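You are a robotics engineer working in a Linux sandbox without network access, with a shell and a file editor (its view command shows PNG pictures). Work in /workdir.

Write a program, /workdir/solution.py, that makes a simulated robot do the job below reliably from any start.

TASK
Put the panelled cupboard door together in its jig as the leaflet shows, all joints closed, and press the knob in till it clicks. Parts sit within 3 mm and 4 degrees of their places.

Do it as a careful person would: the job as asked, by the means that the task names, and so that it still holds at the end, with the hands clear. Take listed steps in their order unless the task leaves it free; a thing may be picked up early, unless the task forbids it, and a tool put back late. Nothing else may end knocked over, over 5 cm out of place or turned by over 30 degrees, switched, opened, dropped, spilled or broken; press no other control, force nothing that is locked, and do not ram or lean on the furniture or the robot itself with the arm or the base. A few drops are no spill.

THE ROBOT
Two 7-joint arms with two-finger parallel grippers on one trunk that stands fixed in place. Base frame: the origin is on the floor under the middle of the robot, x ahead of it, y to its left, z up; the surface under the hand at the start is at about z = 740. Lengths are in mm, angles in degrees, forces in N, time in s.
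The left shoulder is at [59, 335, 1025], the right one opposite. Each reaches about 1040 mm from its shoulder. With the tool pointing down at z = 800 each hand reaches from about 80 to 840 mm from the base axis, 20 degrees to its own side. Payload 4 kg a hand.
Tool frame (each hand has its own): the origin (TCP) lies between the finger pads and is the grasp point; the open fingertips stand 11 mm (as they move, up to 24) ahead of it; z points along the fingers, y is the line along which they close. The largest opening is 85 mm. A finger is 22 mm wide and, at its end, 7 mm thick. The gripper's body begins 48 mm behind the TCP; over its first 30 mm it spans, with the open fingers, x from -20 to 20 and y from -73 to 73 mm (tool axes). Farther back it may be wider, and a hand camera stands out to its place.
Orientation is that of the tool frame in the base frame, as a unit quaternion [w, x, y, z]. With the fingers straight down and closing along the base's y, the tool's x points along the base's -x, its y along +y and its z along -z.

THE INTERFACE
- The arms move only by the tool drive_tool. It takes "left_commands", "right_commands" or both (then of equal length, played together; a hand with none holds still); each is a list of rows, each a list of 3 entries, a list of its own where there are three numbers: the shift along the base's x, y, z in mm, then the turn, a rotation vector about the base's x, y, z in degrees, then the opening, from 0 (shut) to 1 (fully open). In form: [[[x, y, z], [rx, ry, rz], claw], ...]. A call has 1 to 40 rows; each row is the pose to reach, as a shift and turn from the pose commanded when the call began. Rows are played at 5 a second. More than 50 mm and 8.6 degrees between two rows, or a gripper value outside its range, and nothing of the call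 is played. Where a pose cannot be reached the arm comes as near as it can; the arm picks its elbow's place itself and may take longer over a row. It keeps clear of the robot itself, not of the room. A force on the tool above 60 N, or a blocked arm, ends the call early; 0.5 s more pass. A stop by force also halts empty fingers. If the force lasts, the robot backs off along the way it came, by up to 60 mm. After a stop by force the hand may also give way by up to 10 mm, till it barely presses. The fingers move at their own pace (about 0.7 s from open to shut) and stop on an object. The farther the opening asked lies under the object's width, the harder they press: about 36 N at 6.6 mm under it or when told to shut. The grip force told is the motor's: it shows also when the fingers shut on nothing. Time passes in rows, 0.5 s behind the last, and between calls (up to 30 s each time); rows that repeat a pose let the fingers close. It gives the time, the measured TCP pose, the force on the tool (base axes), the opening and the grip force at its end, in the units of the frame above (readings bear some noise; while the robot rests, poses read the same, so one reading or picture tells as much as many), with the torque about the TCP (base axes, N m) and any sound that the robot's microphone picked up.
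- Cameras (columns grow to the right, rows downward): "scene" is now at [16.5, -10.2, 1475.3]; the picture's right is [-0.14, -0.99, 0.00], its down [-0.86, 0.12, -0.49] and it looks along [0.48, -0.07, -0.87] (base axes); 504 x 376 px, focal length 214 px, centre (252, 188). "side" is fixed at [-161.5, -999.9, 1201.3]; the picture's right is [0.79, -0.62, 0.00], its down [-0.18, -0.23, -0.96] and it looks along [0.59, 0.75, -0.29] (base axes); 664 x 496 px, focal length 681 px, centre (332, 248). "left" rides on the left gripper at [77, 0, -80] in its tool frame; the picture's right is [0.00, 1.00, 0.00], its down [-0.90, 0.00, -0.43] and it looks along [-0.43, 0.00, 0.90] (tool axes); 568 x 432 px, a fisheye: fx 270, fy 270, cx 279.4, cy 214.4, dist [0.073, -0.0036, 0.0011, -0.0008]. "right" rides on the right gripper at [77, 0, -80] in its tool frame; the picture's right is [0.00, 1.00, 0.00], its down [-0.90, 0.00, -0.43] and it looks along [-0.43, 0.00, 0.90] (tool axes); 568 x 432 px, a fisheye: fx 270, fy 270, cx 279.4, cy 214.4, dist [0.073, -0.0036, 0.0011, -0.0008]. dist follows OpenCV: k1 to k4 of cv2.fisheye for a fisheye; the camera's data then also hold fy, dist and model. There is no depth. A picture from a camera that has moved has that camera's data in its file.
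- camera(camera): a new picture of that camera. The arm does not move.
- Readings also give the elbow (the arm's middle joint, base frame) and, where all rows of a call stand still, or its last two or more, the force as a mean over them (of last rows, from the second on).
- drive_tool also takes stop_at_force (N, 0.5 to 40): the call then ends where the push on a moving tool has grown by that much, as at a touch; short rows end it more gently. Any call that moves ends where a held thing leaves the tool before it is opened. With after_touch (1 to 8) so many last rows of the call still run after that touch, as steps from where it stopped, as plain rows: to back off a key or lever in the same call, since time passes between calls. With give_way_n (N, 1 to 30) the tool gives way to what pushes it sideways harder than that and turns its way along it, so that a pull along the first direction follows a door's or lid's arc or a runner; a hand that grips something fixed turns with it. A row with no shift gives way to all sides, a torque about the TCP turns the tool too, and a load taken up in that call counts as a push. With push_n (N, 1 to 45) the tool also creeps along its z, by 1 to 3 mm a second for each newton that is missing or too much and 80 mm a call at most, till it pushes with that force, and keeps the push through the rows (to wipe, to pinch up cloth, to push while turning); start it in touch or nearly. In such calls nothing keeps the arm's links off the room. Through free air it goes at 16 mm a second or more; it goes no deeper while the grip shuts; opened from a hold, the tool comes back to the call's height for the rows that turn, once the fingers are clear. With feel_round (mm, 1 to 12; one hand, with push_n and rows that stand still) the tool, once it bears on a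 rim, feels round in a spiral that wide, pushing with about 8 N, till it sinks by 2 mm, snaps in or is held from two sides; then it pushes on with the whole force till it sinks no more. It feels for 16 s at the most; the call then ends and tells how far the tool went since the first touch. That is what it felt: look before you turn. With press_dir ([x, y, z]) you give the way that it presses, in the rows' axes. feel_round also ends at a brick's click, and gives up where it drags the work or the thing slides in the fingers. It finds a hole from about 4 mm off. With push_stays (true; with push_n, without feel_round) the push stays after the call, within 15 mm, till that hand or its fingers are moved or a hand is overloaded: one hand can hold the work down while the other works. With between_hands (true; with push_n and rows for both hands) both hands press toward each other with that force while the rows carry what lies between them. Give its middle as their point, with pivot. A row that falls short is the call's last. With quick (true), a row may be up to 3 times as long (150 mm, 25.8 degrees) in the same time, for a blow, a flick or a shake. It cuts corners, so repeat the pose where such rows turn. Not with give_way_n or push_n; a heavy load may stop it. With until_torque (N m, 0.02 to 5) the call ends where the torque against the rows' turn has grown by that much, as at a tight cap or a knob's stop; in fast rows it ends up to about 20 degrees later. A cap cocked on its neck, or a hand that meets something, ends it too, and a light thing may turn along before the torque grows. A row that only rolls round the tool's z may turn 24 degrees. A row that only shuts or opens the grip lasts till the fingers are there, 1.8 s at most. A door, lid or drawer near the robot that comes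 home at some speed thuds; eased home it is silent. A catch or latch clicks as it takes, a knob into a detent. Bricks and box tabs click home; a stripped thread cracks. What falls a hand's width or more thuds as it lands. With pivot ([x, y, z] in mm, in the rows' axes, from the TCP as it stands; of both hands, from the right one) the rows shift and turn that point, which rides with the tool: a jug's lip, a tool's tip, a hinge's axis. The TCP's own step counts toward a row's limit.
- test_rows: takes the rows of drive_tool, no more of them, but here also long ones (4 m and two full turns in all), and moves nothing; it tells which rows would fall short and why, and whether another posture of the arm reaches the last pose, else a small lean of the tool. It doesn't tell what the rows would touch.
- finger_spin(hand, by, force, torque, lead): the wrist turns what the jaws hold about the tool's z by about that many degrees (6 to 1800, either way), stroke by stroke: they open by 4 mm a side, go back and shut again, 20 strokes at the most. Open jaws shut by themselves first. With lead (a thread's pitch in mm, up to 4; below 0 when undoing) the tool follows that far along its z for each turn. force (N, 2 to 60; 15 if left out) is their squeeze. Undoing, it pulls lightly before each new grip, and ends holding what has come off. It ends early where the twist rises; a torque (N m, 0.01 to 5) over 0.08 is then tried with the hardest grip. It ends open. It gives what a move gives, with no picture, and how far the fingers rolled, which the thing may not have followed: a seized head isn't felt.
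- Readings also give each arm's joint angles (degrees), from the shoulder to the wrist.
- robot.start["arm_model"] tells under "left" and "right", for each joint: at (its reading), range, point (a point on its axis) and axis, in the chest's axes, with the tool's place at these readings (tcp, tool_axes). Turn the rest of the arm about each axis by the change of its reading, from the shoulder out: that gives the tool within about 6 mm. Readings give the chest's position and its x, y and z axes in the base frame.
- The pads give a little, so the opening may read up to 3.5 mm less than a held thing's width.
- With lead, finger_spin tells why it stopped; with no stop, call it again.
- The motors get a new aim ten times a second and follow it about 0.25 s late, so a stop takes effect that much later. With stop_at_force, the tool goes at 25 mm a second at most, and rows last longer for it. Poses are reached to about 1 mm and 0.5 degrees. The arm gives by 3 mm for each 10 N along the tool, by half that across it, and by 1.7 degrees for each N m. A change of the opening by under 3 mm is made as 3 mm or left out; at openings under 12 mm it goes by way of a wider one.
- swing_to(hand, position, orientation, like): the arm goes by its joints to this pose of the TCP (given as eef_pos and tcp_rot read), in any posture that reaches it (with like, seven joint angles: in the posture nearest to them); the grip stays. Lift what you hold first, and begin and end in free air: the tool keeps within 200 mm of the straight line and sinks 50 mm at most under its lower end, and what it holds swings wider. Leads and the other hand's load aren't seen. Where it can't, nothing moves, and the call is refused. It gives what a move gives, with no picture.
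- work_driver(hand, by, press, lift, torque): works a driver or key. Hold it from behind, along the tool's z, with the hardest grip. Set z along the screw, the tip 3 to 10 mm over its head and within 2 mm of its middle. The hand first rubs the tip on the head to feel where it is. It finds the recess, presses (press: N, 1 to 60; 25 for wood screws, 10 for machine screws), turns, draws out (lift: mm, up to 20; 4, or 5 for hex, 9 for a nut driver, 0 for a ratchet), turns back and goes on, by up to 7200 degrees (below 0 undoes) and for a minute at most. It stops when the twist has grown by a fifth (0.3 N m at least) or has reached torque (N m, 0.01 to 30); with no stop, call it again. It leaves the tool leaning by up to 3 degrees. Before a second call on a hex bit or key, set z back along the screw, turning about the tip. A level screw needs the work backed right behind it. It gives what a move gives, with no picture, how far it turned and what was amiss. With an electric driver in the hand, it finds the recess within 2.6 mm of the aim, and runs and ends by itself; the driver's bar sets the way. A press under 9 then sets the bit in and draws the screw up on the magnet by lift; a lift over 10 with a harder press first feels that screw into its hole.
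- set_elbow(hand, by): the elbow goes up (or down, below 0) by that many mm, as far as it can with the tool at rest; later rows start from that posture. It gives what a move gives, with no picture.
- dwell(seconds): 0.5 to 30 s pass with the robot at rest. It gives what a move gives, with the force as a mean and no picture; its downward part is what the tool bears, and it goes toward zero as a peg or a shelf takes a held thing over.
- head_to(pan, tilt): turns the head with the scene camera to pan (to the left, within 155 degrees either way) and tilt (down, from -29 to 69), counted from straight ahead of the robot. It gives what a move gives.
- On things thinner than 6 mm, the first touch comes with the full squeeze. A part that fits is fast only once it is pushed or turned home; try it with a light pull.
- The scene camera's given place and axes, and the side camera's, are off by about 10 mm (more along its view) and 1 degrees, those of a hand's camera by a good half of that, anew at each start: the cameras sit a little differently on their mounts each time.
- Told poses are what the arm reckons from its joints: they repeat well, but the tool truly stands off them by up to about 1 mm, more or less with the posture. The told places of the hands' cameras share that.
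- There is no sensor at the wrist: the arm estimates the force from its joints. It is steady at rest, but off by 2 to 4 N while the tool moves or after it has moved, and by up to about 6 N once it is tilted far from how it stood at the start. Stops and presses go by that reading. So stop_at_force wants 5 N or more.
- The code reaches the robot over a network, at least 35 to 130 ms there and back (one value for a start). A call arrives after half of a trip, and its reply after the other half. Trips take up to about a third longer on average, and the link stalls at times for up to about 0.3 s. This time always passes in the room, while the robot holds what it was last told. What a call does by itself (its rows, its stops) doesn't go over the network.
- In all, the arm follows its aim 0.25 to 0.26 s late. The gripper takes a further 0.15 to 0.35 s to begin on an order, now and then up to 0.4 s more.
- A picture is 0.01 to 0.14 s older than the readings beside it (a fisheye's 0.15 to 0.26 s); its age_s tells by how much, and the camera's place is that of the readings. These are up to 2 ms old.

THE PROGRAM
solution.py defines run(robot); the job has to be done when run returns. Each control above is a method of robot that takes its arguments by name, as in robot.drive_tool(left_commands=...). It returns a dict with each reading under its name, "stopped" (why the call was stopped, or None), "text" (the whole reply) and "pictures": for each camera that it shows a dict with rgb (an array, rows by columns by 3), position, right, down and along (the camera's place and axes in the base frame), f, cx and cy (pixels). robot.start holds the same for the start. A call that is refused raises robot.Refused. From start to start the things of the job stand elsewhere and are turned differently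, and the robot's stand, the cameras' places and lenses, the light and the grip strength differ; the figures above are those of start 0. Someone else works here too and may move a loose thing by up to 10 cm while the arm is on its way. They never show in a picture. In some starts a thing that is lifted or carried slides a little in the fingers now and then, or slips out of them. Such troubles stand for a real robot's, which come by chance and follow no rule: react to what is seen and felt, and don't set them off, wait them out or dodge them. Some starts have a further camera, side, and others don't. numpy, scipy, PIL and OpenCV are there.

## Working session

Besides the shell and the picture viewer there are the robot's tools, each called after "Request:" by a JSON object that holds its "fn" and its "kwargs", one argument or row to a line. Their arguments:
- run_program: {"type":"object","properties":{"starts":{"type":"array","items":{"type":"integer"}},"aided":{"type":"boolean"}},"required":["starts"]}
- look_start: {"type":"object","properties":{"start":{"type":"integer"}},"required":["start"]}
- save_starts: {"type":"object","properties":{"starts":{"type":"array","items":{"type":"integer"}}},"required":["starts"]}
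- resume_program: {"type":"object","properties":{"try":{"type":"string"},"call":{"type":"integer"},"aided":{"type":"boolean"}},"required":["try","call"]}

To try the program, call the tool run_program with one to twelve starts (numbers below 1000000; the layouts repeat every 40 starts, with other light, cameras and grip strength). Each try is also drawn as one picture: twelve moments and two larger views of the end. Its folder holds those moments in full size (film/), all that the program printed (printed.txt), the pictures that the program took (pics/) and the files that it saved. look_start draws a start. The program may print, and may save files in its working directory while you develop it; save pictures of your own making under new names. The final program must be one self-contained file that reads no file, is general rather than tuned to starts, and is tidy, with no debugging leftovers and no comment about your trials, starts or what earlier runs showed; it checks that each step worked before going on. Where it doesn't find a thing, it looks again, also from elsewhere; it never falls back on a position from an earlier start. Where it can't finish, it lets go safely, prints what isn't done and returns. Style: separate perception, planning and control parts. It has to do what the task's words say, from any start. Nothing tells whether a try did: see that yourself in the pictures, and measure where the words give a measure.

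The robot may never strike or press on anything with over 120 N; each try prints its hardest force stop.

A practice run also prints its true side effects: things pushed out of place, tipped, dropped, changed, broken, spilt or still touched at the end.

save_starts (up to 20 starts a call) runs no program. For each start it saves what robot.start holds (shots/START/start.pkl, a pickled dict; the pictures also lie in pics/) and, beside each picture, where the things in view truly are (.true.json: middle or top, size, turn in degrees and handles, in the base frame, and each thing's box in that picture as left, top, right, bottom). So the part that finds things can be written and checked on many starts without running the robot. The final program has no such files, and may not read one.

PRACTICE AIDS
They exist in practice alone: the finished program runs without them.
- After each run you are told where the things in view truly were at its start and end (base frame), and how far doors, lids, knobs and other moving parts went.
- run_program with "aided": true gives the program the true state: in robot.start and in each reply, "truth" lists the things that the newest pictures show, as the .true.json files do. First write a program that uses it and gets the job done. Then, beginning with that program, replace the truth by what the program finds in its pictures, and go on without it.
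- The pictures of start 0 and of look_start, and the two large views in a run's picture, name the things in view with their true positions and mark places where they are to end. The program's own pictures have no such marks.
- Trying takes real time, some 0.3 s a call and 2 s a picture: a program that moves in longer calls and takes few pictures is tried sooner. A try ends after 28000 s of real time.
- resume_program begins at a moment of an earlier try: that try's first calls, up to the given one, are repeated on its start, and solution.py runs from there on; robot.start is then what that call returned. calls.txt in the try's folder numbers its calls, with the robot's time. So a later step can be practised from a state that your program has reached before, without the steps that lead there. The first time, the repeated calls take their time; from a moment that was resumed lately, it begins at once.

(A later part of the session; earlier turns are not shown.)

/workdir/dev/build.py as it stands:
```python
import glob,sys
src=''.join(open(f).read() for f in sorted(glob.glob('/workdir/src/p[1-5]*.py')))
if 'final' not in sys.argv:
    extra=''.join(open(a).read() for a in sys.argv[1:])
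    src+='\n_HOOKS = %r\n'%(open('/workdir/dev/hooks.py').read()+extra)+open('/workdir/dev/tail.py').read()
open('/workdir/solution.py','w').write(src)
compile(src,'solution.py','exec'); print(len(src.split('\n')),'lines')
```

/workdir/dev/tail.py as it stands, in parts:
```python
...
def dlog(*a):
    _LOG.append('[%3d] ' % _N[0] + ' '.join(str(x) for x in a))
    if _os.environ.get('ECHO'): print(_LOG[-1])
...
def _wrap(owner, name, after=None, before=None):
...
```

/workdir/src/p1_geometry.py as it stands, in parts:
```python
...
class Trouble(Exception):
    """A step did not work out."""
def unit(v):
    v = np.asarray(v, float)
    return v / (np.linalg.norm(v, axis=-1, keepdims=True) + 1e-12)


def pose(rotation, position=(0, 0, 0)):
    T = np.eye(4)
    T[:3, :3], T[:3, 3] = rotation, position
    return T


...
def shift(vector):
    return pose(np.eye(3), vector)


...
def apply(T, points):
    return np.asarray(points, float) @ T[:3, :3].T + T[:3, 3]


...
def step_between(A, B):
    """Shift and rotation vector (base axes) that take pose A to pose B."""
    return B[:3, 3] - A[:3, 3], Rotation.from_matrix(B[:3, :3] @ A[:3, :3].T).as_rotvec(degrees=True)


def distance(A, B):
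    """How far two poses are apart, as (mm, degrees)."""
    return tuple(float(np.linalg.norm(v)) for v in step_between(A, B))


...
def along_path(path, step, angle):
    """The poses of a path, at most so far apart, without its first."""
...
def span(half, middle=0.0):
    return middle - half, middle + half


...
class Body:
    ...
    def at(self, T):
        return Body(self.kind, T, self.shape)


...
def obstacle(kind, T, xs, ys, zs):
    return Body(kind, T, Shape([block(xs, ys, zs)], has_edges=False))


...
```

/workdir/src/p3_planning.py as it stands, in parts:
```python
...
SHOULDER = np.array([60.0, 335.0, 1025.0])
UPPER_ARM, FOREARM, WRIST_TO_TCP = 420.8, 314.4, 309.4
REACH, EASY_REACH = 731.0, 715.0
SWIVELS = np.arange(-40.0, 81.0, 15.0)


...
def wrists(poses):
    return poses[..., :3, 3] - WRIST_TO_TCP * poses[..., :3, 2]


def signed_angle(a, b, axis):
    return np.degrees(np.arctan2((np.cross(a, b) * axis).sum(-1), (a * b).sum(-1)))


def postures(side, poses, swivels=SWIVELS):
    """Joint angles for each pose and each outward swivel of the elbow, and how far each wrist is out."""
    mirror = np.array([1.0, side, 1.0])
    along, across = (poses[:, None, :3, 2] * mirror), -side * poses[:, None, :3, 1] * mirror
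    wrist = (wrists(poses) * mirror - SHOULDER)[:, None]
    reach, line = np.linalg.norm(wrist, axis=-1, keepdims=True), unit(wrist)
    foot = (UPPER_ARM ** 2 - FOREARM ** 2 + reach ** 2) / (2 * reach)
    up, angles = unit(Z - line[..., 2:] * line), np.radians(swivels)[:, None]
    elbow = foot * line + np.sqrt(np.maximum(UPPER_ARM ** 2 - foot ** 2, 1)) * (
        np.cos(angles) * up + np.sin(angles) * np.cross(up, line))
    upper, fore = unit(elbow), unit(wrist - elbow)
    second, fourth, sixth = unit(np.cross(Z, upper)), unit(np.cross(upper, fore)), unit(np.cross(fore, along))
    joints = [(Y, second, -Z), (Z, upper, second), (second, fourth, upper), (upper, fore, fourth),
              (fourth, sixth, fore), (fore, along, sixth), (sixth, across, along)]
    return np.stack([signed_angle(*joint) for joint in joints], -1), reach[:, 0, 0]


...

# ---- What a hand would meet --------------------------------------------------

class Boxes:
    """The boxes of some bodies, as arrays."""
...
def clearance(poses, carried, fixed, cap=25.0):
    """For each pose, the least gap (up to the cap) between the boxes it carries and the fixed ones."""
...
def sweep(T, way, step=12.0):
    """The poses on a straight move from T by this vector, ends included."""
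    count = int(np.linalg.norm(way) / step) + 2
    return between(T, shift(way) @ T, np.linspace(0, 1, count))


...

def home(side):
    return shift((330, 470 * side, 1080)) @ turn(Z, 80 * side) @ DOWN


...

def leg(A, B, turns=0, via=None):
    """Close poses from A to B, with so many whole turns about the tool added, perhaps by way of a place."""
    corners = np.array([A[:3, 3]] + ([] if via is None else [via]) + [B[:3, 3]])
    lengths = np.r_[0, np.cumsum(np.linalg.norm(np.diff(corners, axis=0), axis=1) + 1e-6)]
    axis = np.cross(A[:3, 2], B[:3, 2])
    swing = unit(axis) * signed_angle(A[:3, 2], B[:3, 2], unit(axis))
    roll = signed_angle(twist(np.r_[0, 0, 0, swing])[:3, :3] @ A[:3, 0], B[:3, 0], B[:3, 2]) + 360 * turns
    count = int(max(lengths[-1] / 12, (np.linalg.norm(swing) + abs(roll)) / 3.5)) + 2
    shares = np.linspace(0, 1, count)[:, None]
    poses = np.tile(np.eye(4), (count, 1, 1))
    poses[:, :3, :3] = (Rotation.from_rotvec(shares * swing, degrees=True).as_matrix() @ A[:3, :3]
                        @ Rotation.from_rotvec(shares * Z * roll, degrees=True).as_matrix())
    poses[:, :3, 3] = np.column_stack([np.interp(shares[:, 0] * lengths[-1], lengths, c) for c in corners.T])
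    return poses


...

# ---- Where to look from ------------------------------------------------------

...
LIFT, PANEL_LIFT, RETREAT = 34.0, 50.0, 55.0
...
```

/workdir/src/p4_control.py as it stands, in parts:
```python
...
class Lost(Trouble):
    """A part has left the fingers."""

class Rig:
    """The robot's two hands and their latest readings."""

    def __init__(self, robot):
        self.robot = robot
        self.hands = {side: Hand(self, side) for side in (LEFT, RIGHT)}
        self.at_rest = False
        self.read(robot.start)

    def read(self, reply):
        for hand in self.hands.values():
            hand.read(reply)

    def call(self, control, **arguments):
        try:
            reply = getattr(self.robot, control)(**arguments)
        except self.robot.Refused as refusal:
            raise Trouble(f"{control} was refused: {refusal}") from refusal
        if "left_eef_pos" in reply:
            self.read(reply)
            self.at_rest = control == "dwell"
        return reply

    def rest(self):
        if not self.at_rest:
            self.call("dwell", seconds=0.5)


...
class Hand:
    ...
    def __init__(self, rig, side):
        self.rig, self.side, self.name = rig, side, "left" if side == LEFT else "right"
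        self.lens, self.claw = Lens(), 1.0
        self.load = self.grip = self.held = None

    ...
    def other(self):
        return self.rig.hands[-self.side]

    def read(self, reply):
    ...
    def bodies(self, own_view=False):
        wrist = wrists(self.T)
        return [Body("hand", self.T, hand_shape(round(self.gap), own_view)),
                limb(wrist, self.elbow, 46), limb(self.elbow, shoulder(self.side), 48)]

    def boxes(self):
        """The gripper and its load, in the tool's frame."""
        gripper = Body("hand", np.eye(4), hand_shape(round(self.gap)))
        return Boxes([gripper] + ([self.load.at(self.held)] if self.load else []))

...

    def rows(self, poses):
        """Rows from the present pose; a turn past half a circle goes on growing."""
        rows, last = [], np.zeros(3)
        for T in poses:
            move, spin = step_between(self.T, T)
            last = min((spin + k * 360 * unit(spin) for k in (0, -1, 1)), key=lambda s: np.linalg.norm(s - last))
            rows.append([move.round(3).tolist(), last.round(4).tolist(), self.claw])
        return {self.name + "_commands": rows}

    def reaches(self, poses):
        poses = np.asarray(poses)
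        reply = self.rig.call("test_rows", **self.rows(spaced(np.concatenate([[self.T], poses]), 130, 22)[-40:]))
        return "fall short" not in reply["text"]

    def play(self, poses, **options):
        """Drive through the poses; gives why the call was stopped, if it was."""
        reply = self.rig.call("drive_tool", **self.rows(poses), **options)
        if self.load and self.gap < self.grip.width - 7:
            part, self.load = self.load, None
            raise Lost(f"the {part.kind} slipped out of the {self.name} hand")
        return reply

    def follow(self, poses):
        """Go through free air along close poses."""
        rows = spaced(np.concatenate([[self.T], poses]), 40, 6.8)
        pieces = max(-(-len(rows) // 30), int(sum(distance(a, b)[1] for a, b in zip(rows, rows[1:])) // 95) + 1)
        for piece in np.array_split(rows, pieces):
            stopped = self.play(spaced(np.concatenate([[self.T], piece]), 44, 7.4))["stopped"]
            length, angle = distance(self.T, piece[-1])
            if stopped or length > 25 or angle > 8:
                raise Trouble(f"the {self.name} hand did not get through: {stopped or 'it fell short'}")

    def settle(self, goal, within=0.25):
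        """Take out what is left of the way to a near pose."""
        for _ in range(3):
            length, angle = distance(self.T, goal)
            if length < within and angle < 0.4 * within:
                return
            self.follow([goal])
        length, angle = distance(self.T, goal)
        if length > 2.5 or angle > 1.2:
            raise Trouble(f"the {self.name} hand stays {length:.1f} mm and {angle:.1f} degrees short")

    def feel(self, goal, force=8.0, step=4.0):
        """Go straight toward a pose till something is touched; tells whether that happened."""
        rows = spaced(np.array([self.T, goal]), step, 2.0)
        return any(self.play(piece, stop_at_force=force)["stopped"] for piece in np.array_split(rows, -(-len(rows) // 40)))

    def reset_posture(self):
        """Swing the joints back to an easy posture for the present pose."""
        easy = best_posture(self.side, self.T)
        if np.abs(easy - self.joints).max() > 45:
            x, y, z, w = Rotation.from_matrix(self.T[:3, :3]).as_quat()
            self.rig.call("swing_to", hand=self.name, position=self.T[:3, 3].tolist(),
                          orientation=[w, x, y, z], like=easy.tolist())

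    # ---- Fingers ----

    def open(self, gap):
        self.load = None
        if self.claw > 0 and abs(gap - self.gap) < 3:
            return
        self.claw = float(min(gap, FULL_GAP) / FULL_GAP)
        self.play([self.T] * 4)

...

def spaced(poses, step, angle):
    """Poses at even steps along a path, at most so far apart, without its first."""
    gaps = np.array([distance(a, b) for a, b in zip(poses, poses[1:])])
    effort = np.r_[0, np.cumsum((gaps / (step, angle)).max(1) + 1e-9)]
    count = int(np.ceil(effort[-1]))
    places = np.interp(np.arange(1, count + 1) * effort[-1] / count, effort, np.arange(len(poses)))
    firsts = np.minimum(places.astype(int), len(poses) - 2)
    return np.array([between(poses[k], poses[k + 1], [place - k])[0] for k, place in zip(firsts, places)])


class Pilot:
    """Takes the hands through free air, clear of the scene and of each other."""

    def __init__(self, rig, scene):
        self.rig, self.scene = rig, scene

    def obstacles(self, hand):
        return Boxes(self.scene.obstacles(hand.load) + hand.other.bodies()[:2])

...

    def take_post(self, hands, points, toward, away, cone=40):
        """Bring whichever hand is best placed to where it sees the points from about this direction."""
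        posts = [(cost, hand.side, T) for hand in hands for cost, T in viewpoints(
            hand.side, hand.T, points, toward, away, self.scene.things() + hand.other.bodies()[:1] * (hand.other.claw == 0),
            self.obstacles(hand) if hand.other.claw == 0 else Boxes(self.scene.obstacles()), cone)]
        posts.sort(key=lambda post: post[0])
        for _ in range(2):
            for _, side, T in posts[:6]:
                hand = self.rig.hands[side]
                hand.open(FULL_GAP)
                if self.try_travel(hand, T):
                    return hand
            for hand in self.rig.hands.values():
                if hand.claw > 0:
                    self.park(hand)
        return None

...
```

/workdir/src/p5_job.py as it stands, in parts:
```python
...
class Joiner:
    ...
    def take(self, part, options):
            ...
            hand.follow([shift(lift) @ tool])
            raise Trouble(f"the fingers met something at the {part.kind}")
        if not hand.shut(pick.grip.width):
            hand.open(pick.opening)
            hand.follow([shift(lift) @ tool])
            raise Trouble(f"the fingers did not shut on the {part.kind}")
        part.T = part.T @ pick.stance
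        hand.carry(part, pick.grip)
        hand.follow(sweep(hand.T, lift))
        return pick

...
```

```bash
cd /workdir; python - <<'EOF'
s=open('src/p3_planning.py').read()
a=s.index('def postures('); b=s.index('# ---- What a hand would meet')
s=s[:a]+'''def postures(side, poses):
    """Joint angles for each pose, swivel of the elbow and bend of the wrist, and how far each wrist is out."""
    mirror = np.array([1.0, side, 1.0])
    along, across = (poses[:, None, :3, 2] * mirror), -side * poses[:, None, :3, 1] * mirror
    wrist = (wrists(poses) * mirror - SHOULDER)[:, None]
    reach, line = np.linalg.norm(wrist, axis=-1, keepdims=True), unit(wrist)
    foot = (UPPER_ARM ** 2 - FOREARM ** 2 + reach ** 2) / (2 * reach)
    up, angles = unit(Z - line[..., 2:] * line), np.radians(SWIVELS)[:, None]
    elbow = foot * line + np.sqrt(np.maximum(UPPER_ARM ** 2 - foot ** 2, 1)) * (
        np.cos(angles) * up + np.sin(angles) * np.cross(up, line))
    upper, fore = unit(elbow), unit(wrist - elbow)
    second, fourth = unit(np.cross(Z, upper)), unit(np.cross(upper, fore))
    sixth = unit(np.cross(fore, along)) * BENDS[:, None]
    joints = [(Y, second, -Z), (Z, upper, second), (second, fourth, upper), (upper, fore, fourth),
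              (fourth, sixth, fore), (fore, along, sixth), (sixth, across, along)]
    return np.stack([signed_angle(*joint) for joint in joints], -1), reach[:, 0, 0]


def excess(value, start, scale):
    return (np.maximum(value - start, 0) / scale) ** 2


def strains(side, poses):
    """How awkward each pose is in each posture; infinite where it is out of reach."""
    joints, reach = postures(side, poses)
    q = np.abs(joints)
    cost = (excess(reach, 690, 45)[:, None] + excess(q[..., 3], 125, 15) + excess(q[..., 5], 95, 20)
            + excess(q[..., [0, 2, 4]], 125, 40).sum(-1) + 0.6 * excess(-q[..., 5], -25, 20)
            + excess(q[..., 6], 145, 30) + 0.5 * ((SWIVELS - 20) / 50) ** 2)
    wrist = wrists(poses)
    cost += (excess(-wrist[:, 0], -260, 90) * (side * wrist[:, 1] < 330) + excess(-side * wrist[:, 1], 0, 160))[:, None]
    return np.where((reach > REACH)[:, None] | (q > JOINT_LIMITS).any(-1), np.inf, cost), joints


def strain(side, poses):
    poses = np.asarray(poses)
    return strains(side, poses.reshape(-1, 4, 4))[0].min(1).reshape(poses.shape[:-2])


def best_postures(side, poses, now):
    """Postures at the first pose from which the further ones are easily reached, the best first."""
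    cost, joints = strains(side, np.asarray(poses))
    wraps = (np.abs(np.diff(joints, axis=0)) > 150).any((0, 2))
    cost = cost.max(0) + 5 * wraps + np.linalg.norm(joints[0] - now, axis=1) / 400
    return [joints[0, k] for k in np.argsort(cost) if np.isfinite(cost[k])]


class Chain:
    """An arm's joint axes, as the robot tells them at the start."""

    def __init__(self, model, chest, tool):
        self.at, self.tool = np.array(model["at"], float), tool
        self.points = apply(chest, model["point"])
        self.axes = unit(np.array(model["axis"]) @ chest[:3, :3].T)

    def forward(self, joints):
        """The tool's poses and the elbow's places for rows of joint angles."""
        T = np.tile(np.eye(4), (len(joints), 1, 1))
        for k, (point, axis) in enumerate(zip(self.points, self.axes)):
            if k == 3:
                elbows = T[:, :3, :3] @ point + T[:, :3, 3]
            step = np.tile(np.eye(4), (len(joints), 1, 1))
            step[:, :3, :3] = Rotation.from_rotvec(np.outer(joints[:, k] - self.at[k], axis), degrees=True).as_matrix()
            step[:, :3, 3] = point - step[:, :3, :3] @ point
            T = T @ step
        return T @ self.tool, elbows


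'''+s[b:]
s=s.replace('''SWIVELS = np.arange(-40.0, 81.0, 15.0)
''','''JOINT_LIMITS = np.array([168, 120, 168, 141, 168, 113, 168])
SWIVELS, BENDS = np.array(list(itertools.product(range(-40, 81, 15), (1, -1))), float).T
''')
a=s.index('def leg('); b=s.index('# ---- Where to look from')
s=s[:a]+'''def way_out(side, T, carried, fixed):
    """The end of a short, clear, straight move from T into free air; T itself if it is there already."""
    room = clearance(T, carried, fixed, FREE_AIR)[0]
    best = (room, T)
    for length, direction in itertools.product((25, 50, 80, 120), (Z, -T[:3, 2], -X, unit(Z - X))):
        if best[0] >= FREE_AIR:
            break
        poses = sweep(T, direction * length, 8)
        rooms = clearance(poses, carried, fixed, FREE_AIR)
        if rooms.min() > min(room - 1.5, 12) and rooms[-1] > best[0] + 2 and np.isfinite(strain(side, poses[-1])):
            best = (rooms[-1], poses[-1])
    return best[1]


class Airway:
    """Finds ways in joint space for one arm and what it carries."""

    def __init__(self, chain, carried, fixed, random):
        self.chain, self.carried, self.fixed, self.random = chain, carried, fixed, random

    def clear(self, joints, margin):
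        tools, elbows = self.chain.forward(joints)
        wrist = wrists(tools)
        shares = np.linspace(0, 1, 5)[:, None, None]
        forearm = (wrist + shares * (elbows - wrist)).reshape(-1, 3)
        offsets = np.einsum("pfi,fij->pfj", forearm[:, None] - self.fixed.centres, self.fixed.axes)
        apart = np.linalg.norm(np.maximum(np.abs(offsets) - self.fixed.halves, 0), axis=-1).min(1)
        return (apart.reshape(5, -1).min(0) > 52) & (clearance(tools, self.carried, self.fixed, 20) >= margin(tools))

    def find(self, start, goal):
        """Postures to pass, the goal among them, or None."""
        ends = self.chain.forward(np.array([start, goal]))[0]
        room = clearance(ends, self.carried, self.fixed)

        def margin(tools):
            away = np.linalg.norm(tools[:, None, :3, 3] - ends[:, :3, 3], axis=-1)
            return np.minimum((np.maximum(room - 4, 2) + 0.12 * away).min(1), 20)

        def joined(a, b):
            joints = np.linspace(a, b, int(np.abs(b - a) @ LEVERS / 16) + 2)
            return self.clear(joints[::5], margin).all() and self.clear(joints, margin).all()

        if joined(start, goal):
            return [goal]
        count = 500
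        stops = start + self.random.uniform(0, 1, (count, 1)) * (goal - start) + (
            self.random.normal(size=(count, 7)) * (25, 20, 15, 25, 20, 25, 15) * self.random.uniform(0.2, 1.3, (count, 1)))
        stops = stops[(np.abs(stops) < JOINT_LIMITS).all(1) & (stops[:, 3] > 15)]
        stops = stops[self.clear(stops, lambda tools: 20)]
        lengths = np.linalg.norm((stops - start) * LEVERS, axis=1) + np.linalg.norm((goal - stops) * LEVERS, axis=1)
        after_start, before_goal = [], []
        for stop in stops[np.argsort(lengths)[:120]]:
            first, last = joined(start, stop), joined(stop, goal)
            if first and last:
                return [stop, goal]
            after_start += [stop] * bool(first)
            before_goal += [stop] * bool(last)
        for a, b in itertools.product(after_start[:9], before_goal[:9]):
            if joined(a, b):
                return [a, b, goal]
        return None

    def swings(self, a, b):
        """The way from posture a to b, cut into swings in which the tool strays little from a straight line."""
        places = self.chain.forward(np.linspace(a, b, 13))[0][:, :3, 3]
        bulge = np.linalg.norm(places - np.linspace(places[0], places[-1], 13), axis=1).max()
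        if bulge < 120 and places[:, 2].min() > places[[0, -1], 2].min() - 25:
            return [b]
        return self.swings(a, (a + b) / 2) + self.swings((a + b) / 2, b)


'''+s[b:]
s=s.replace('''def home(side):''','''FREE_AIR = 32.0
LEVERS = np.array([11.0, 12.0, 8.0, 9.0, 5.0, 6.0, 2.5])  # about how far a degree of each joint moves a load
TRUNK = [obstacle("robot", np.eye(4), (-200, 140), span(130), (0, 1560)),
         obstacle("robot", np.eye(4), (-200, 125), span(400), (0, 1060))]


def home(side):''')
s=s.replace("REACH, EASY_REACH = 731.0, 715.0","REACH = 731.0")
open('src/p3_planning.py','w').write(s)

s=open('src/p4_control.py').read()
s=s.replace('''        self.read(robot.start)

''','''        self.read(robot.start)
        chest = pose(np.transpose(robot.start["chest axes"]), robot.start["chest position"])
        for hand in self.hands.values():
            hand.chain = Chain(robot.start["arm_model"][hand.name], chest, hand.T)

''')
s=s.replace("self.load = self.grip = self.held = None","self.chain = self.load = self.grip = self.held = None")
a=s.index('    def rows(self'); b=s.index('    def settle(')
s=s[:a]+'''    def rows(self, poses):
        steps = [step_between(self.T, T) for T in poses]
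        return {self.name + "_commands": [[move.tolist(), spin.tolist(), self.claw] for move, spin in steps]}

    def reaches(self, poses):
        return "fall short" not in self.rig.call("test_rows", **self.rows(poses))["text"]

    def move(self, control, **arguments):
        """Call a control that moves this hand, and see that the load is still there."""
        reply = self.rig.call(control, **arguments)
        if self.load and self.gap < self.grip.width - 7:
            part, self.load = self.load, None
            raise Lost(f"the {part.kind} slipped out of the {self.name} hand")
        return reply

    def play(self, poses, **options):
        return self.move("drive_tool", **self.rows(poses), **options)

    def check_arrival(self, reply, goal):
        length, angle = distance(self.T, goal)
        if reply["stopped"] or length > 8 or angle > 4:
            raise Trouble(f"the {self.name} hand did not get through ({reply['stopped'] or 'it fell short'})")

    def go(self, goal):
        """Go straight through free air."""
        self.check_arrival(self.play(along_path([self.T, goal], 25, 5)), goal)

    def swing(self, goal, posture):
        x, y, z, w = Rotation.from_matrix(goal[:3, :3]).as_quat().tolist()
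        self.check_arrival(self.move("swing_to", hand=self.name, position=goal[:3, 3].tolist(),
                                     orientation=[w, x, y, z], like=posture.tolist()), goal)

'''+s[b:]
s=s.replace("self.follow([goal])","self.go(goal)")
s=s.replace("rows = spaced(np.array([self.T, goal]), step, 2.0)","rows = along_path([self.T, goal], step, 2.0)")
a=s.index('    def reset_posture('); b=s.index('    # ---- Fingers')
s=s[:a]+s[b:]
a=s.index('def spaced('); b=s.index('class Pilot')
s=s[:a]+s[b:]
a=s.index('        self.rig, self.scene = rig, scene'); b=s.index('    def take_post(')
s=s[:a]+'''        self.rig, self.scene, self.random = rig, scene, np.random.default_rng(0)

    def obstacles(self, hand):
        return Boxes(self.scene.obstacles(hand.load) + hand.other.bodies() + TRUNK)

    def try_travel(self, hand, goal, then=()):
        """Go to the goal, if there is a clear way, in a posture that also reaches the further poses."""
        carried, fixed = hand.boxes(), self.obstacles(hand)
        if clearance(goal, carried, fixed)[0] < 1:
            return False
        gate = way_out(hand.side, goal, carried, fixed)
        choices = best_postures(hand.side, [gate, goal, *then], hand.joints)
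        if not choices:
            return False
        out = way_out(hand.side, hand.T, carried, fixed)
        if out is not hand.T and hand.reaches([out]):
            hand.go(out)
        airway = Airway(hand.chain, carried, fixed, self.random)
        for posture in [q for q in choices if airway.clear(q[None], lambda tools: -20)[0]][:4]:
            if self.fly(hand, airway, gate, posture) and (gate is goal and not then or hand.reaches([goal, *then])):
                if gate is not goal:
                    hand.go(goal)
                return True
        return False

    @staticmethod
    def fly(hand, airway, goal, posture):
        stops = airway.find(hand.joints, posture)
        if stops is None:
            return False
        steps = [q for a, b in zip([hand.joints] + stops, stops) for q in airway.swings(a, b)]
        try:
            for T, q in zip([*hand.chain.forward(np.array(steps))[0][:-1], goal], steps):
                hand.swing(T, q)
        except Refusal:
            return False
        return True

    def travel(self, hand, goal, then=()):
        """As try_travel; failing that, with the other hand out of the way, and by way of home."""
        if self.try_travel(hand, goal, then):
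            return
        if hand.other.claw > 0 and self.park(hand.other) and self.try_travel(hand, goal, then):
            return
        if not (self.park(hand) and self.try_travel(hand, goal, then)):
            raise Trouble(f"the {hand.name} hand finds no way to {goal[:3, 3].round()}")

    def park(self, hand):
        return distance(hand.T, home(hand.side))[0] < 20 or self.try_travel(hand, home(hand.side))

'''+s[b:]
s=s.replace('''class Rig:''','''class Refusal(Trouble):
    """The robot would not make a move."""


class Rig:''').replace('raise Trouble(f"{control} was refused','raise Refusal(f"{control} was refused')
open('src/p4_control.py','w').write(s)

import re
s=open('src/p5_job.py').read()
s=re.sub(r'\.follow\(\[(.*)\]\)',r'.go(\1)',s)
s=s.replace("hand.follow(sweep(hand.T, lift))","hand.go(shift(lift) @ hand.T)")
s=re.sub(r'(\w+)\.follow\(sweep\(\w+\.T, -\w+\.T\[:3, 2\] \* RETREAT\)\)',r'\1.go(\1.T @ shift(-Z * RETREAT))',s)
open('src/p5_job.py','w').write(s)
EOF
grep -n follow src/*; cat >> dev/hooks.py <<'EOF'
def _sw(r,s,h,g,q):
    e=np.abs(h.joints-q).max()
    if e>8: dlog('  swing off',h.name,q.round(),h.joints.round())
_wrap(Hand,'swing',after=_sw)
EOF
python dev/build.py
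```

```text
2253 lines
```

Request:
{"fn": "run_program", "kwargs": {
  "starts": [0]
}}

```text
start 0: the program ran to its end; ended at 820 s after 541 calls; force stops 0; side effects: none; picture: runs/010_start0/film.png
truly, at the start (base frame, mm): plain oak stile middle [618.0, 327.0, 750.0], turned -4.0 degrees; drilled oak stile middle [503.0, 204.0, 750.0], turned -16.0 degrees; oak end rail middle [449.0, -24.0, 750.0], turned -102.0 degrees; oak end rail middle [471.0, -351.0, 750.0], turned 112.0 degrees; oak double grooved rail middle [466.0, -152.0, 750.0], turned -149.0 degrees; raised ash panel middle [613.0, -315.0, 808.0], turned -90.0 degrees; raised ash panel middle [683.0, -315.0, 808.0], turned -90.0 degrees; turned walnut knob middle [373.0, -135.0, 751.0], turned -102.0 degrees; yellow duster middle [573.0, -497.0, 765.0], its own corners [[450.0, -554.0, 761.0], [402.0, -488.0, 761.0], [698.0, -437.0, 774.0], [745.0, -509.0, 761.0]], 37% lying open; polished walnut board middle [573.0, -497.0, 750.0], turned -90.0 degrees
truly, at the end (base frame, mm): plain oak stile middle [618.0, -39.0, 770.0], turned -90.0 degrees; drilled oak stile middle [503.0, 204.0, 750.0], turned -16.0 degrees; oak end rail middle [478.0, -93.0, 750.0], turned 0.0 degrees; oak end rail middle [619.0, -171.0, 843.0], turned 91.0 degrees; oak double grooved rail middle [618.0, -39.0, 843.0], turned -90.0 degrees; raised ash panel middle [613.0, -315.0, 808.0], turned -90.0 degrees; raised ash panel middle [683.0, -315.0, 808.0], turned -90.0 degrees; turned walnut knob middle [373.0, -135.0, 751.0], turned -102.0 degrees; yellow duster middle [573.0, -497.0, 765.0], its own corners [[450.0, -554.0, 761.0], [402.0, -488.0, 761.0], [698.0, -437.0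, 774.0], [745.0, -509.0, 761.0]], 37% lying open; polished walnut board middle [573.0, -497.0, 750.0], turned -90.0 degrees
Looking again, since the left rail does not go in.
Looking again, since no end rail can be taken.
Looking again, since no end rail can be taken.
Looking again, since no end rail can be taken.
Looking again, since no end rail can be taken.
Giving up, since no end rail can be taken.
Not done: left rail, right panel, left panel, top stile, knob.
```

```bash
cd /workdir; cat runs/010_start0/log.txt | cut -c1-230
```

```text
[  1]   swing off right [-113.   13. -102.  101.   13.   82.  109.] [-106.   14.  -93.  100.   14.   81.  111.]
[ 14]   swing off left [-113.   13. -102.  101.   13.   82.  109.] [-105.   14.  -92.   99.   14.   82.  111.]
[ 27]   swing off right [-113.   13. -102.  101.   13.   82.  109.] [-105.   14.  -92.   99.   14.   82.  111.]
[ 35]   no way left [578.  87. 862.] [504.  55. 836.] [ 0.71 -0.56 -0.44]
[ 44]   swing off left [-113.   13. -102.  101.   13.   82.  109.] [-105.   14.  -92.  100.   14.   82.  111.]
[ 47]   no way right [575. -57. 924.] [ 578. -163.  862.] [ 0.26  0.76 -0.6 ]
[ 47]   no way right [575. -57. 924.] [ 504. -131.  836.] [ 0.71  0.56 -0.44]
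[ 54] calibrate 0.93 11 [617.96 -39.71 740.06] [0.   0.03 0.03] [array([ 6.6 ,  0.32, -1.58,  0.89, -0.56, -0.21]), array([-1.89, -1.73,  5.5 , -0.3 ,  0.22,  0.2 ])]
[ 54]   no way left [ 330.  470. 1080.] [ 360. -100.  831.] [ 0.28 -0.   -0.96]
[ 55]   post ('right', array([-0.17, -0.37,  0.91]), array([-0.34, -0.41,  0.85]), array([   8.,   30.,  -41.,  127., -129.,  -28.,   -1.]))
[ 57]   no way left [ 330.  470. 1080.] [378. -60. 801.] [ 0.16 -0.61 -0.77]
[ 57]   no way left [ 330.  470. 1080.] [398. -88. 821.] [ 0.02 -0.44 -0.9 ]
[ 58]   post ('right', array([-0.34,  0.41,  0.85]), array([-0.34,  0.41,  0.85]), array([  20.,   49.,  -45.,   99., -131.,  -74.,  -96.]))
[ 60]   likeliest knob [ 368.49 -125.39  753.62]
[ 60]   no way left [ 330.  470. 1080.] [481. 171. 846.] [ 0.31  0.34 -0.89]
[ 61]   post ('left', array([-0.1 , -0.71,  0.7 ]), array([-0.22, -0.79,  0.57]), array([ 22.,  51., -25.,  78.,  41.,  80.,  51.]))
[ 63]   groove -0.01
[ 63]   no way right [ 394. -100.  827.] [ 476. -273.  828.] [ 0.05 -0.7  -0.71]
[ 66]   post ('right', array([-0.3 ,  0.76,  0.57]), array([-0.3 ,  0.76,  0.57]), array([  15.,   40.,  -27.,  115., -118.,  -66., -147.]))
[ 68]   groove 1.13
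[ 72]   post ('left', array([0.16, 0.8 , 0.58]), array([0.17, 0.8 , 0.57]), array([  -2.,   56.,  -23.,   82.,  -28.,   61., -115.]))
[ 74]   groove -0.01
[ 76]   post ('right', array([-0.48, -0.56,  0.68]), array([-0.7 , -0.42,  0.57]), array([ -38.,   43.,  -27.,  126.,  -63.,   29., -116.]))
[ 78]   groove 1.23
[ 78]   no way right [ 455. -235.  822.] [644. 253. 832.] [ 0.    0.7  -0.71]
[ 78]   no way right [ 455. -235.  822.] [623. 267. 841.] [ 0.06  0.62 -0.78]
[ 78]   no way right [ 455. -235.  822.] [653. 242. 821.] [-0.01  0.71 -0.7 ]
[ 83]   post ('left', array([-0.06, -0.82,  0.57]), array([-0.06, -0.82,  0.57]), array([  15.,   64.,  -23.,   56., -128.,  -92., -114.]))
[ 85]   groove -0.01
[ 85]   groove -0.05
[ 90]   post ('left', array([0.7 , 0.42, 0.57]), array([0.7 , 0.42, 0.57]), array([ 13.,  67., -22.,  58., -26.,  73.,   5.]))
[ 92]   groove 1.26
[ 92]   groove 0.85
[ 92]   stock panel [ 613.15 -314.76  808.3 ] [ 0. -1.  0.] [-0.  0.  1.]
[ 92]   stock panel [ 682.78 -314.49  808.28] [-0. -1.  0.] [-0.  0.  1.]
[ 92]   stock drilled stile [502.36 203.97 749.79] [ 0.96 -0.27  0.  ] [0.27 0.96 0.01]
[ 92]   stock plain stile [617.26 328.39 749.7 ] [ 1.   -0.07  0.  ] [0.07 1.   0.  ]
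[ 92]   stock end rail [ 470.45 -350.71  749.69] [ 0.93  0.37 -0.  ] [-0.37  0.93 -0.01]
[ 92]   stock middle rail [ 465.3  -152.38  749.32] [-0.51  0.86  0.  ] [-0.86 -0.51  0.01]
[ 92]   stock end rail [448.73 -24.72 749.49] [-0.98  0.2  -0.  ] [-0.2  -0.98  0.  ]
[ 92]   stock knob [ 368.49 -125.39  753.62] [ 0.36 -0.9  -0.26] [ 0.92  0.39 -0.06]
[ 92]   clutter [(array([ 574., -496.]), array([ 86., 180.,  48.])), (array([448.,  81.]), array([21., 20., 24.]))]
[ 92] INSTALL bottom stile 2.4
[ 92] TAKE plain stile [617.26 328.39 749.7 ] 1 cost 0.5 toolz [ 0.34 -0.02 -0.94]
[105]   feel left False went [  1.1  -1.8 -33.6] left [ 0.01  0.89 -0.02] F [ 1.6 -0.4 -0.5]
[107]   taken option 0 gap 35.8 [ -31.   47.  -46.  110. -108.  -31.  -58.]
[107] HANDOVER [ 400.    0. 1000.] [-0.5  -0.87  0.  ] [-36.55   0.    17.99] [ 4.59 12.62  0.  ]
[108] REFUSED swing_to it found no way there; nothing moved
[108] TROUBLE swing_to was refused: it found no way there; nothing moved
[109] REFUSED swing_to it found no way there; nothing moved
[109] TROUBLE swing_to was refused: it found no way there; nothing moved
[110] REFUSED swing_to it found no way there; nothing moved
[110] TROUBLE swing_to was refused: it found no way there; nothing moved
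[113]   load 1 moved(tool) [1.85 0.02 0.2 ] [-0.08  2.39 -0.13] match 1.00 102 err [2.19 0.32 1.09 0.36 0.12 0.17]
[120]   load 2 moved(tool) [-0.91  0.07  0.94] [ 0.08  0.03 -0.06] match 0.95 201 err [1.85 0.28 0.84 0.35 0.07 0.17]
[124]   feel right False went [-22.3  29.4 -19.1] left [ 0.23 -1.12  0.25] F [-5.2  0.6 -1.2]
[132]   swing off left [-113.   13. -102.  101.   13.   82.  109.] [-106.   14.  -93.  100.   14.   81.  111.]
[142]   post ('left', array([-0.67,  0.67,  0.32]), array([-0.53,  0.76,  0.37]), array([-27.,  61., -40., 119.,  58., -30., 125.]))
[144]   load 2 moved(tool) [ 3.82 -0.06  2.37] [-0.07 -0.44  0.07] match 0.75 236 err [0.27 0.21 0.16 0.34 0.06 0.13]
[150]   load 2 moved(tool) [-0.39  0.08  0.09] [-0.02  0.06 -0.08] match 0.82 278 err [0.3  0.19 0.17 0.25 0.06 0.11]
[157]   feel right False went [  0.2   0.7 -29.4] left [-0.3  -0.56 -3.28] F [-1.  -0.1  4.3]
[157]   short 1.28
[161]   stopped: stopped in row 13 (right hand): the force on the tool changed by as much as was asked; the commanded pose now lies on the row's line, as far along as 
[161]   feel right True went [ -0.2  -0.2 -28.9] left [ 0.4   0.04 -3.38] F [-1.5  0.2  1.6]
[161]   short 1.38
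[165]   feel right False went [  1.8   0.8 -28.3] left [-0.5  -0.76 -3.28] F [0.  0.5 4.7]
[165]   short 1.28
[169]   feel right False went [ -0.1  -0.4 -28. ] left [-0.   -0.26 -3.28] F [0.4 1.9 3.1]
[169]   short 1.28
[173]   feel right False went [  1.6   0.6 -27.9] left [-0.6  -0.66 -3.38] F [-1.8  2.3  4.8]
[173]   short 1.38
[177]   stopped: stopped in row 6 (right hand): the force on the tool changed by as much as was asked; the commanded pose now lies on the row's line, as far along as t
[177]   feel right True went [-1.2  0.2 -6.3] left [  0.8   -0.66 -26.18] F [-1.4  0.4 -0.4]
[177]   short 24.18
[181]   feel right False went [  1.4  -1.  -29.1] left [-1.2   0.14 -3.18] F [1.7 1.7 6.5]
[181]   short 1.18
[186] CONFIRMED bottom stile (array([-0.28,  0.05,  2.47]), array([-0.12, -0.05, -0.07])) 0.93
[186] INSTALL middle rail 0.0
[186] TAKE middle rail [ 465.3  -152.38  749.32] -1 cost 0.0 toolz [-0.37  0.6  -0.71]
[195]   feel right False went [  1.3  -0.8 -33.7] left [-0.84  0.6  -0.15] F [-3.   1.7 -0.1]
[197]   taken option 0 gap 35.8 [-16.  57. -25.  90. -20.  62. 132.]
[201]   swing off left [-113.   13. -102.  101.   13.   82.  109.] [-105.   15.  -94.  100.   15.   82.  109.]
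[211]   post ('left', array([-0.46,  0.88,  0.09]), array([-0.53,  0.76,  0.37]), array([ -12.,   60.,  -25.,  110., -109.,   45.,  -23.]))
[213]   load 2 moved(tool) [-0.34 -0.05 -0.22] [-0.53 -0.09 -0.07] match 0.94 205 err [0.21 0.22 0.2  0.2  0.14 0.2 ]
[219]   load 2 moved(tool) [ 0.98 -0.14 -0.02] [-0.04 -0.01  0.06] match 0.98 174 err [0.21 0.23 0.23 0.22 0.17 0.22]
[225]   load 2 moved(tool) [ 0.03 -0.07  0.05] [ 0.04 -0.02  0.04] match 0.98 174 err [0.21 0.23 0.23 0.22 0.18 0.22]
[231]   load 2 moved(tool) [-0.16  0.01  0.14] [ 0.06  0.02 -0.  ] match 0.99 174 err [0.21 0.23 0.22 0.22 0.18 0.22]
[238]   stopped: stopped in row 10 (right hand): the force on the tool changed by as much as was asked; the commanded pose now lies on the row's line, as far along as 
[238]   feel right True went [ -0.5   0.3 -20. ] left [ 0.36  0.23 -3.28] F [ 2.  -0.9  3.6]
[238]   short 1.28
[242]   feel right False went [ -0.5  -0.1 -19.3] left [ 0.26 -0.17 -3.28] F [-1.5 -0.7  7.7]
[242]   short 1.28
[246]   feel right False went [ -0.2   1.1 -19. ] left [ 0.06 -0.37 -3.08] F [ 1.9 -1.9  8. ]
[246]   short 1.08
[251] CONFIRMED middle rail (array([0.77, 0.6 , 1.66]), array([-0.05, -0.08,  0.4 ])) 0.91
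[251] INSTALL left rail 0.3
[251] TAKE end rail [448.73 -24.72 749.49] 1 cost 0.2 toolz [-0.49  0.1  -0.87]
[252]   no way left [592.  22. 843.] [447. -24. 832.] [-0.49  0.1  -0.87]
[256]   swing off right [-113.   13. -102.  101.   13.   82.  109.] [-105.   14.  -92.  100.   14.   82.  110.]
[267]   feel left False went [ -0.2  -0.4 -34.5] left [0.31 0.64 0.45] F [0.4 1.3 0.9]
[269]   taken option 0 gap 35.8 [ 27.  67. -23.  50.   6.  92. 149.]
[281]   post ('right', array([-0.38, -0.8 ,  0.47]), array([-0.53, -0.76,  0.37]), array([-15.,  77., -32., 126.,  45., -62.,  12.]))
[283]   load 2 moved(tool) [ 0.5   0.35 -1.39] [ 0.23  0.11 -0.13] match 0.85 176 err [0.2  0.2  0.25 0.28 0.16 0.19]
[289]   load 2 moved(tool) [-0.17  0.19  0.03] [ 0.09  0.09 -0.06] match 0.85 211 err [0.16 0.19 0.22 0.22 0.13 0.15]
[295]   load 2 moved(tool) [ 0.03 -0.25  0.02] [ 0.03 -0.12  0.12] match 0.87 201 err [0.17 0.19 0.22 0.22 0.13 0.15]
[301]   load 2 moved(tool) [0.17 0.14 0.37] [0.07 0.03 0.06] match 0.85 208 err [0.16 0.18 0.23 0.21 0.13 0.15]
[308]   stopped: stopped in row 5 (left hand): the force on the tool changed by as much as was asked; the commanded pose now lies on the row's line, as far along as th
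[308]   feel left True went [ 0.5 -0.4 -1.1] left [ -0.47  -0.23 -21.17] F [ 1.8 -1.1  0.6]
[308]   short 19.17
[312]   stopped: stopped in row 4 (left hand): the force on the tool changed by as much as was asked; the commanded pose now lies on the row's line, as far along as th
[312]   feel left True went [-0.4 -0.7 -0.6] left [  0.53  -0.03 -21.27] F [ 1.7 -0.6  0.8]
[312]   short 19.27
[316]   stopped: stopped in row 4 (left hand): the force on the tool changed by as much as was asked; the commanded pose now lies on the row's line, as far along as th
[316]   feel left True went [ 1.5  0.3 -0.9] left [ -1.17   0.47 -21.37] F [ 1.1 -0.7  1.1]
[316]   short 19.37
[320]   stopped: stopped in row 5 (left hand): the force on the tool changed by as much as was asked; the commanded pose now lies on the row's line, as far along as th
[320]   feel left True went [ 0.3 -0.6 -2.8] left [ -0.57   0.47 -20.97] F [ 0.5 -0.3  1.3]
[320]   short 18.97
[324]   stopped: stopped in row 4 (left hand): the force on the tool changed by as much as was asked; the commanded pose now lies on the row's line, as far along as th
[324]   feel left True went [ 0.4 -0.1 -1.5] left [ -0.07  -0.13 -21.37] F [ 1.3 -1.   0.6]
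[324]   short 19.37
[328]   stopped: stopped in row 4 (left hand): the force on the tool changed by as much as was asked; the commanded pose now lies on the row's line, as far along as th
[328]   feel left True went [ 0.5 -0.3 -1.4] left [ -0.27   0.97 -21.17] F [ 0.9 -1.4  1.5]
[328]   short 19.17
[332]   stopped: stopped in row 5 (left hand): the force on the tool changed by as much as was asked; the commanded pose now lies on the row's line, as far along as th
[332]   feel left True went [-0.6 -0.5 -4.3] left [  1.43   1.47 -18.17] F [-1.3 -0.6  0.7]
[332]   short 16.17
[336]   stopped: stopped in row 5 (left hand): the force on the tool changed by as much as was asked; the commanded pose now lies on the row's line, as far along as th
[336]   feel left True went [ 0.1 -0.5 -1.8] left [  0.63   0.27 -20.77] F [ 1.1 -0.5  0.3]
[336]   short 18.77
[340]   stopped: stopped in row 4 (left hand): the force on the tool changed by as much as was asked; the commanded pose now lies on the row's line, as far along as th
[340]   feel left True went [ 0.2 -0.2 -1.1] left [  0.33   0.07 -21.07] F [ 0.9 -0.3  1.5]
[340]   short 19.07
[340] TROUBLE the left rail does not go in
[340] LAY end rail [477.96 -94.71 750.  ] [-0. -1.  0.]
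[340]   no way left [605.  91. 859.] [478. -96. 797.] [-0.01 -0.5  -0.87]
[344]   swing off right [-113.   13. -102.  101.   13.   82.  109.] [-106.   14.  -93.   99.   14.   81.  110.]
[352]   load 1 moved(tool) [-2.81  0.41  2.49] [-0.2   2.29  0.44] match 0.70 89 err [0.3  0.23 0.42 0.33 0.35 0.21]
[354]   feel left False went [ -2.3   1.9 -15.1] left [ 1.52 -1.2  -0.04] F [ 1.  -2.   0.2]
[372]   swing off left [-113.   13. -102.  101.   13.   82.  109.] [-105.   14.  -92.   99.   14.   82.  111.]
[384]   stock panel [ 613.43 -314.85  807.72] [ 0.01 -1.    0.  ] [-0.  0.  1.]
[384]   stock panel [ 682.89 -314.67  807.41] [-0. -1.  0.] [0. 0. 1.]
[384]   stock drilled stile [502.6  203.84 749.25] [ 0.96 -0.27  0.  ] [0.27 0.96 0.03]
[384]   stock end rail [ 470.48 -350.66  749.17] [ 0.93  0.37 -0.01] [-0.37  0.93 -0.01]
[384]   stock end rail [477.5  -92.75 748.85] [ 0. -1.  0.] [1.   0.   0.03]
[384]   stock knob [ 368.73 -125.59  753.  ] [ 0.36 -0.9  -0.26] [ 0.92  0.39 -0.06]
[384]   clutter [(array([ 573., -496.]), array([ 86., 179.,  48.])), (array([446.,  81.]), array([21., 22., 24.]))]
[384] INSTALL right rail 1.2
[384] TAKE end rail [ 470.48 -350.66  749.17] -1 cost 0.3 toolz [-0.46 -0.2  -0.86]
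[394]   feel right False went [ -0.9  -1.2 -33.1] left [ 0.42  0.03 -0.53] F [-3.1 -1.3  0. ]
[396]   taken option 0 gap 35.8 [-24.  66. -58.  81.  48.  94. 160.]
[409]   post ('left', array([-0.66,  0.67,  0.33]), array([-0.53,  0.76,  0.37]), array([  3.,  60., -22., 116.,  44., -51., 102.]))
[411]   load 2 moved(tool) [ 1.2  -0.79  0.45] [-0.02 -0.34  0.13] match 0.97 160 err [0.18 0.19 0.24 0.29 0.23 0.19]
[417]   load 2 moved(tool) [-0.2   0.4  -0.11] [-0.06 -0.01 -0.1 ] match 0.96 157 err [0.17 0.18 0.22 0.23 0.21 0.16]
[424]   stopped: stopped in row 10 (right hand): the force on the tool changed by as much as was asked; the commanded pose now lies on the row's line, as far along as 
[424]   feel right True went [  0.6  -0.5 -21.1] left [-0.27  0.27 -2.72] F [ 2.5 -0.5  3.7]
[424]   short 0.72
[429] CONFIRMED right rail (array([1.09, 0.68, 1.11]), array([-0.08, -0.1 , -0.35])) 0.86
[429] TROUBLE no end rail can be taken
[433]   swing off right [-113.   13. -102.  101.   13.   82.  109.] [-105.   14.  -92.   99.   14.   82.  111.]
[436]   swing off left [ -8.  43. -42. 115.  33.   0. 115.] [ -8.  43. -43. 115.  41.   0. 107.]
[449]   swing off left [-113.   13. -102.  101.   13.   82.  109.] [-106.   14.  -92.   99.   14.   81.  111.]
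[462]   stock panel [ 613.42 -314.59  806.3 ] [ 0.01 -1.   -0.01] [-0.01 -0.01  1.  ]
[462]   stock panel [ 682.69 -314.65  806.08] [-0. -1.  0.] [0. 0. 1.]
[462]   stock drilled stile [502.59 203.85 749.16] [ 0.96 -0.27  0.  ] [0.27 0.96 0.03]
[462]   stock end rail [477.54 -92.72 748.46] [ 0. -1.  0.] [1.   0.   0.03]
[462]   stock knob [ 368.66 -125.67  752.58] [ 0.36 -0.9  -0.26] [ 0.92  0.38 -0.07]
[462]   clutter [(array([ 572., -496.]), array([180.,  86.,  48.])), (array([446.,  81.]), array([21., 22., 24.]))]
[462] TROUBLE no end rail can be taken
[463]   swing off right [-113.   13. -102.  101.   13.   82.  109.] [-106.   14.  -93.  100.   14.   81.  111.]
[476]   swing off left [-113.   13. -102.  101.   13.   82.  109.] [-105.   14.  -92.   99.   14.   82.  111.]
[488]   stock panel [ 682.85 -314.55  805.44] [-0. -1.  0.] [0. 0. 1.]
[488]   stock drilled stile [502.59 203.85 749.07] [ 0.96 -0.27  0.  ] [0.27 0.96 0.03]
[488]   stock end rail [477.63 -92.79 748.34] [ 0. -1.  0.] [1.   0.   0.04]
[488]   stock knob [ 368.7  -125.8   752.37] [ 0.36 -0.9  -0.26] [ 0.92  0.38 -0.07]
[488]   stock panel [ 613.23 -314.9   808.3 ] [ 0.01 -1.    0.  ] [-0.  0.  1.]
[488]   clutter [(array([ 573., -496.]), array([ 86., 179.,  48.])), (array([446.,  81.]), array([21., 22., 24.]))]
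[488] TROUBLE no end rail can be taken
[489]   swing off right [-113.   13. -102.  101.   13.   82.  109.] [-106.   14.  -92.  100.   14.   81.  111.]
[502]   swing off left [-113.   13. -102.  101.   13.   82.  109.] [-106.   14.  -93.  100.   14.   81.  111.]
[514]   stock panel [ 683.15 -314.79  806.26] [-0. -1.  0.] [0. 0. 1.]
[514]   stock drilled stile [502.59 204.   749.12] [ 0.96 -0.27  0.  ] [0.27 0.96 0.03]
[514]   stock end rail [477.74 -92.68 748.11] [ 0. -1. -0.] [1.   0.   0.04]
[514]   stock knob [ 368.74 -125.64  752.11] [ 0.36 -0.9  -0.25] [ 0.92  0.39 -0.06]
[514]   stock panel [ 612.32 -321.    808.36] [-0. -1.  0.] [-0.1   0.    0.99]
[514]   clutter [(array([ 573., -496.]), array([ 86., 179.,  48.])), (array([446.,  81.]), array([21., 22., 24.]))]
[514] TROUBLE no end rail can be taken
[515]   swing off right [-113.   13. -102.  101.   13.   82.  109.] [-105.   14.  -92.   99.   14.   82.  111.]
[528]   swing off left [-113.   13. -102.  101.   13.   82.  109.] [-106.   14.  -92.  100.   14.   81.  111.]
[540]   stock panel [ 683.17 -314.84  806.46] [-0. -1.  0.] [0. 0. 1.]
[540]   stock drilled stile [502.7  203.96 749.16] [ 0.96 -0.27  0.  ] [0.27 0.96 0.03]
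[540]   stock end rail [477.78 -92.61 748.2 ] [ 0. -1. -0.] [1.   0.   0.04]
[540]   stock knob [ 368.8 -125.6  752.2] [ 0.36 -0.9  -0.25] [ 0.92  0.38 -0.06]
[540]   stock panel [ 611.74 -314.51  808.34] [-0. -1.  0.] [-0.09  0.    1.  ]
[540]   clutter [(array([ 573., -496.]), array([ 86., 179.,  48.])), (array([446.,  81.]), array([21., 22., 24.]))]
[540] TROUBLE no end rail can be taken
[541]   swing off right [-113.   13. -102.  101.   13.   82.  109.] [-106.   13.  -92.  100.   14.   81.  111.]
[541] cpu 38 pics 102
```

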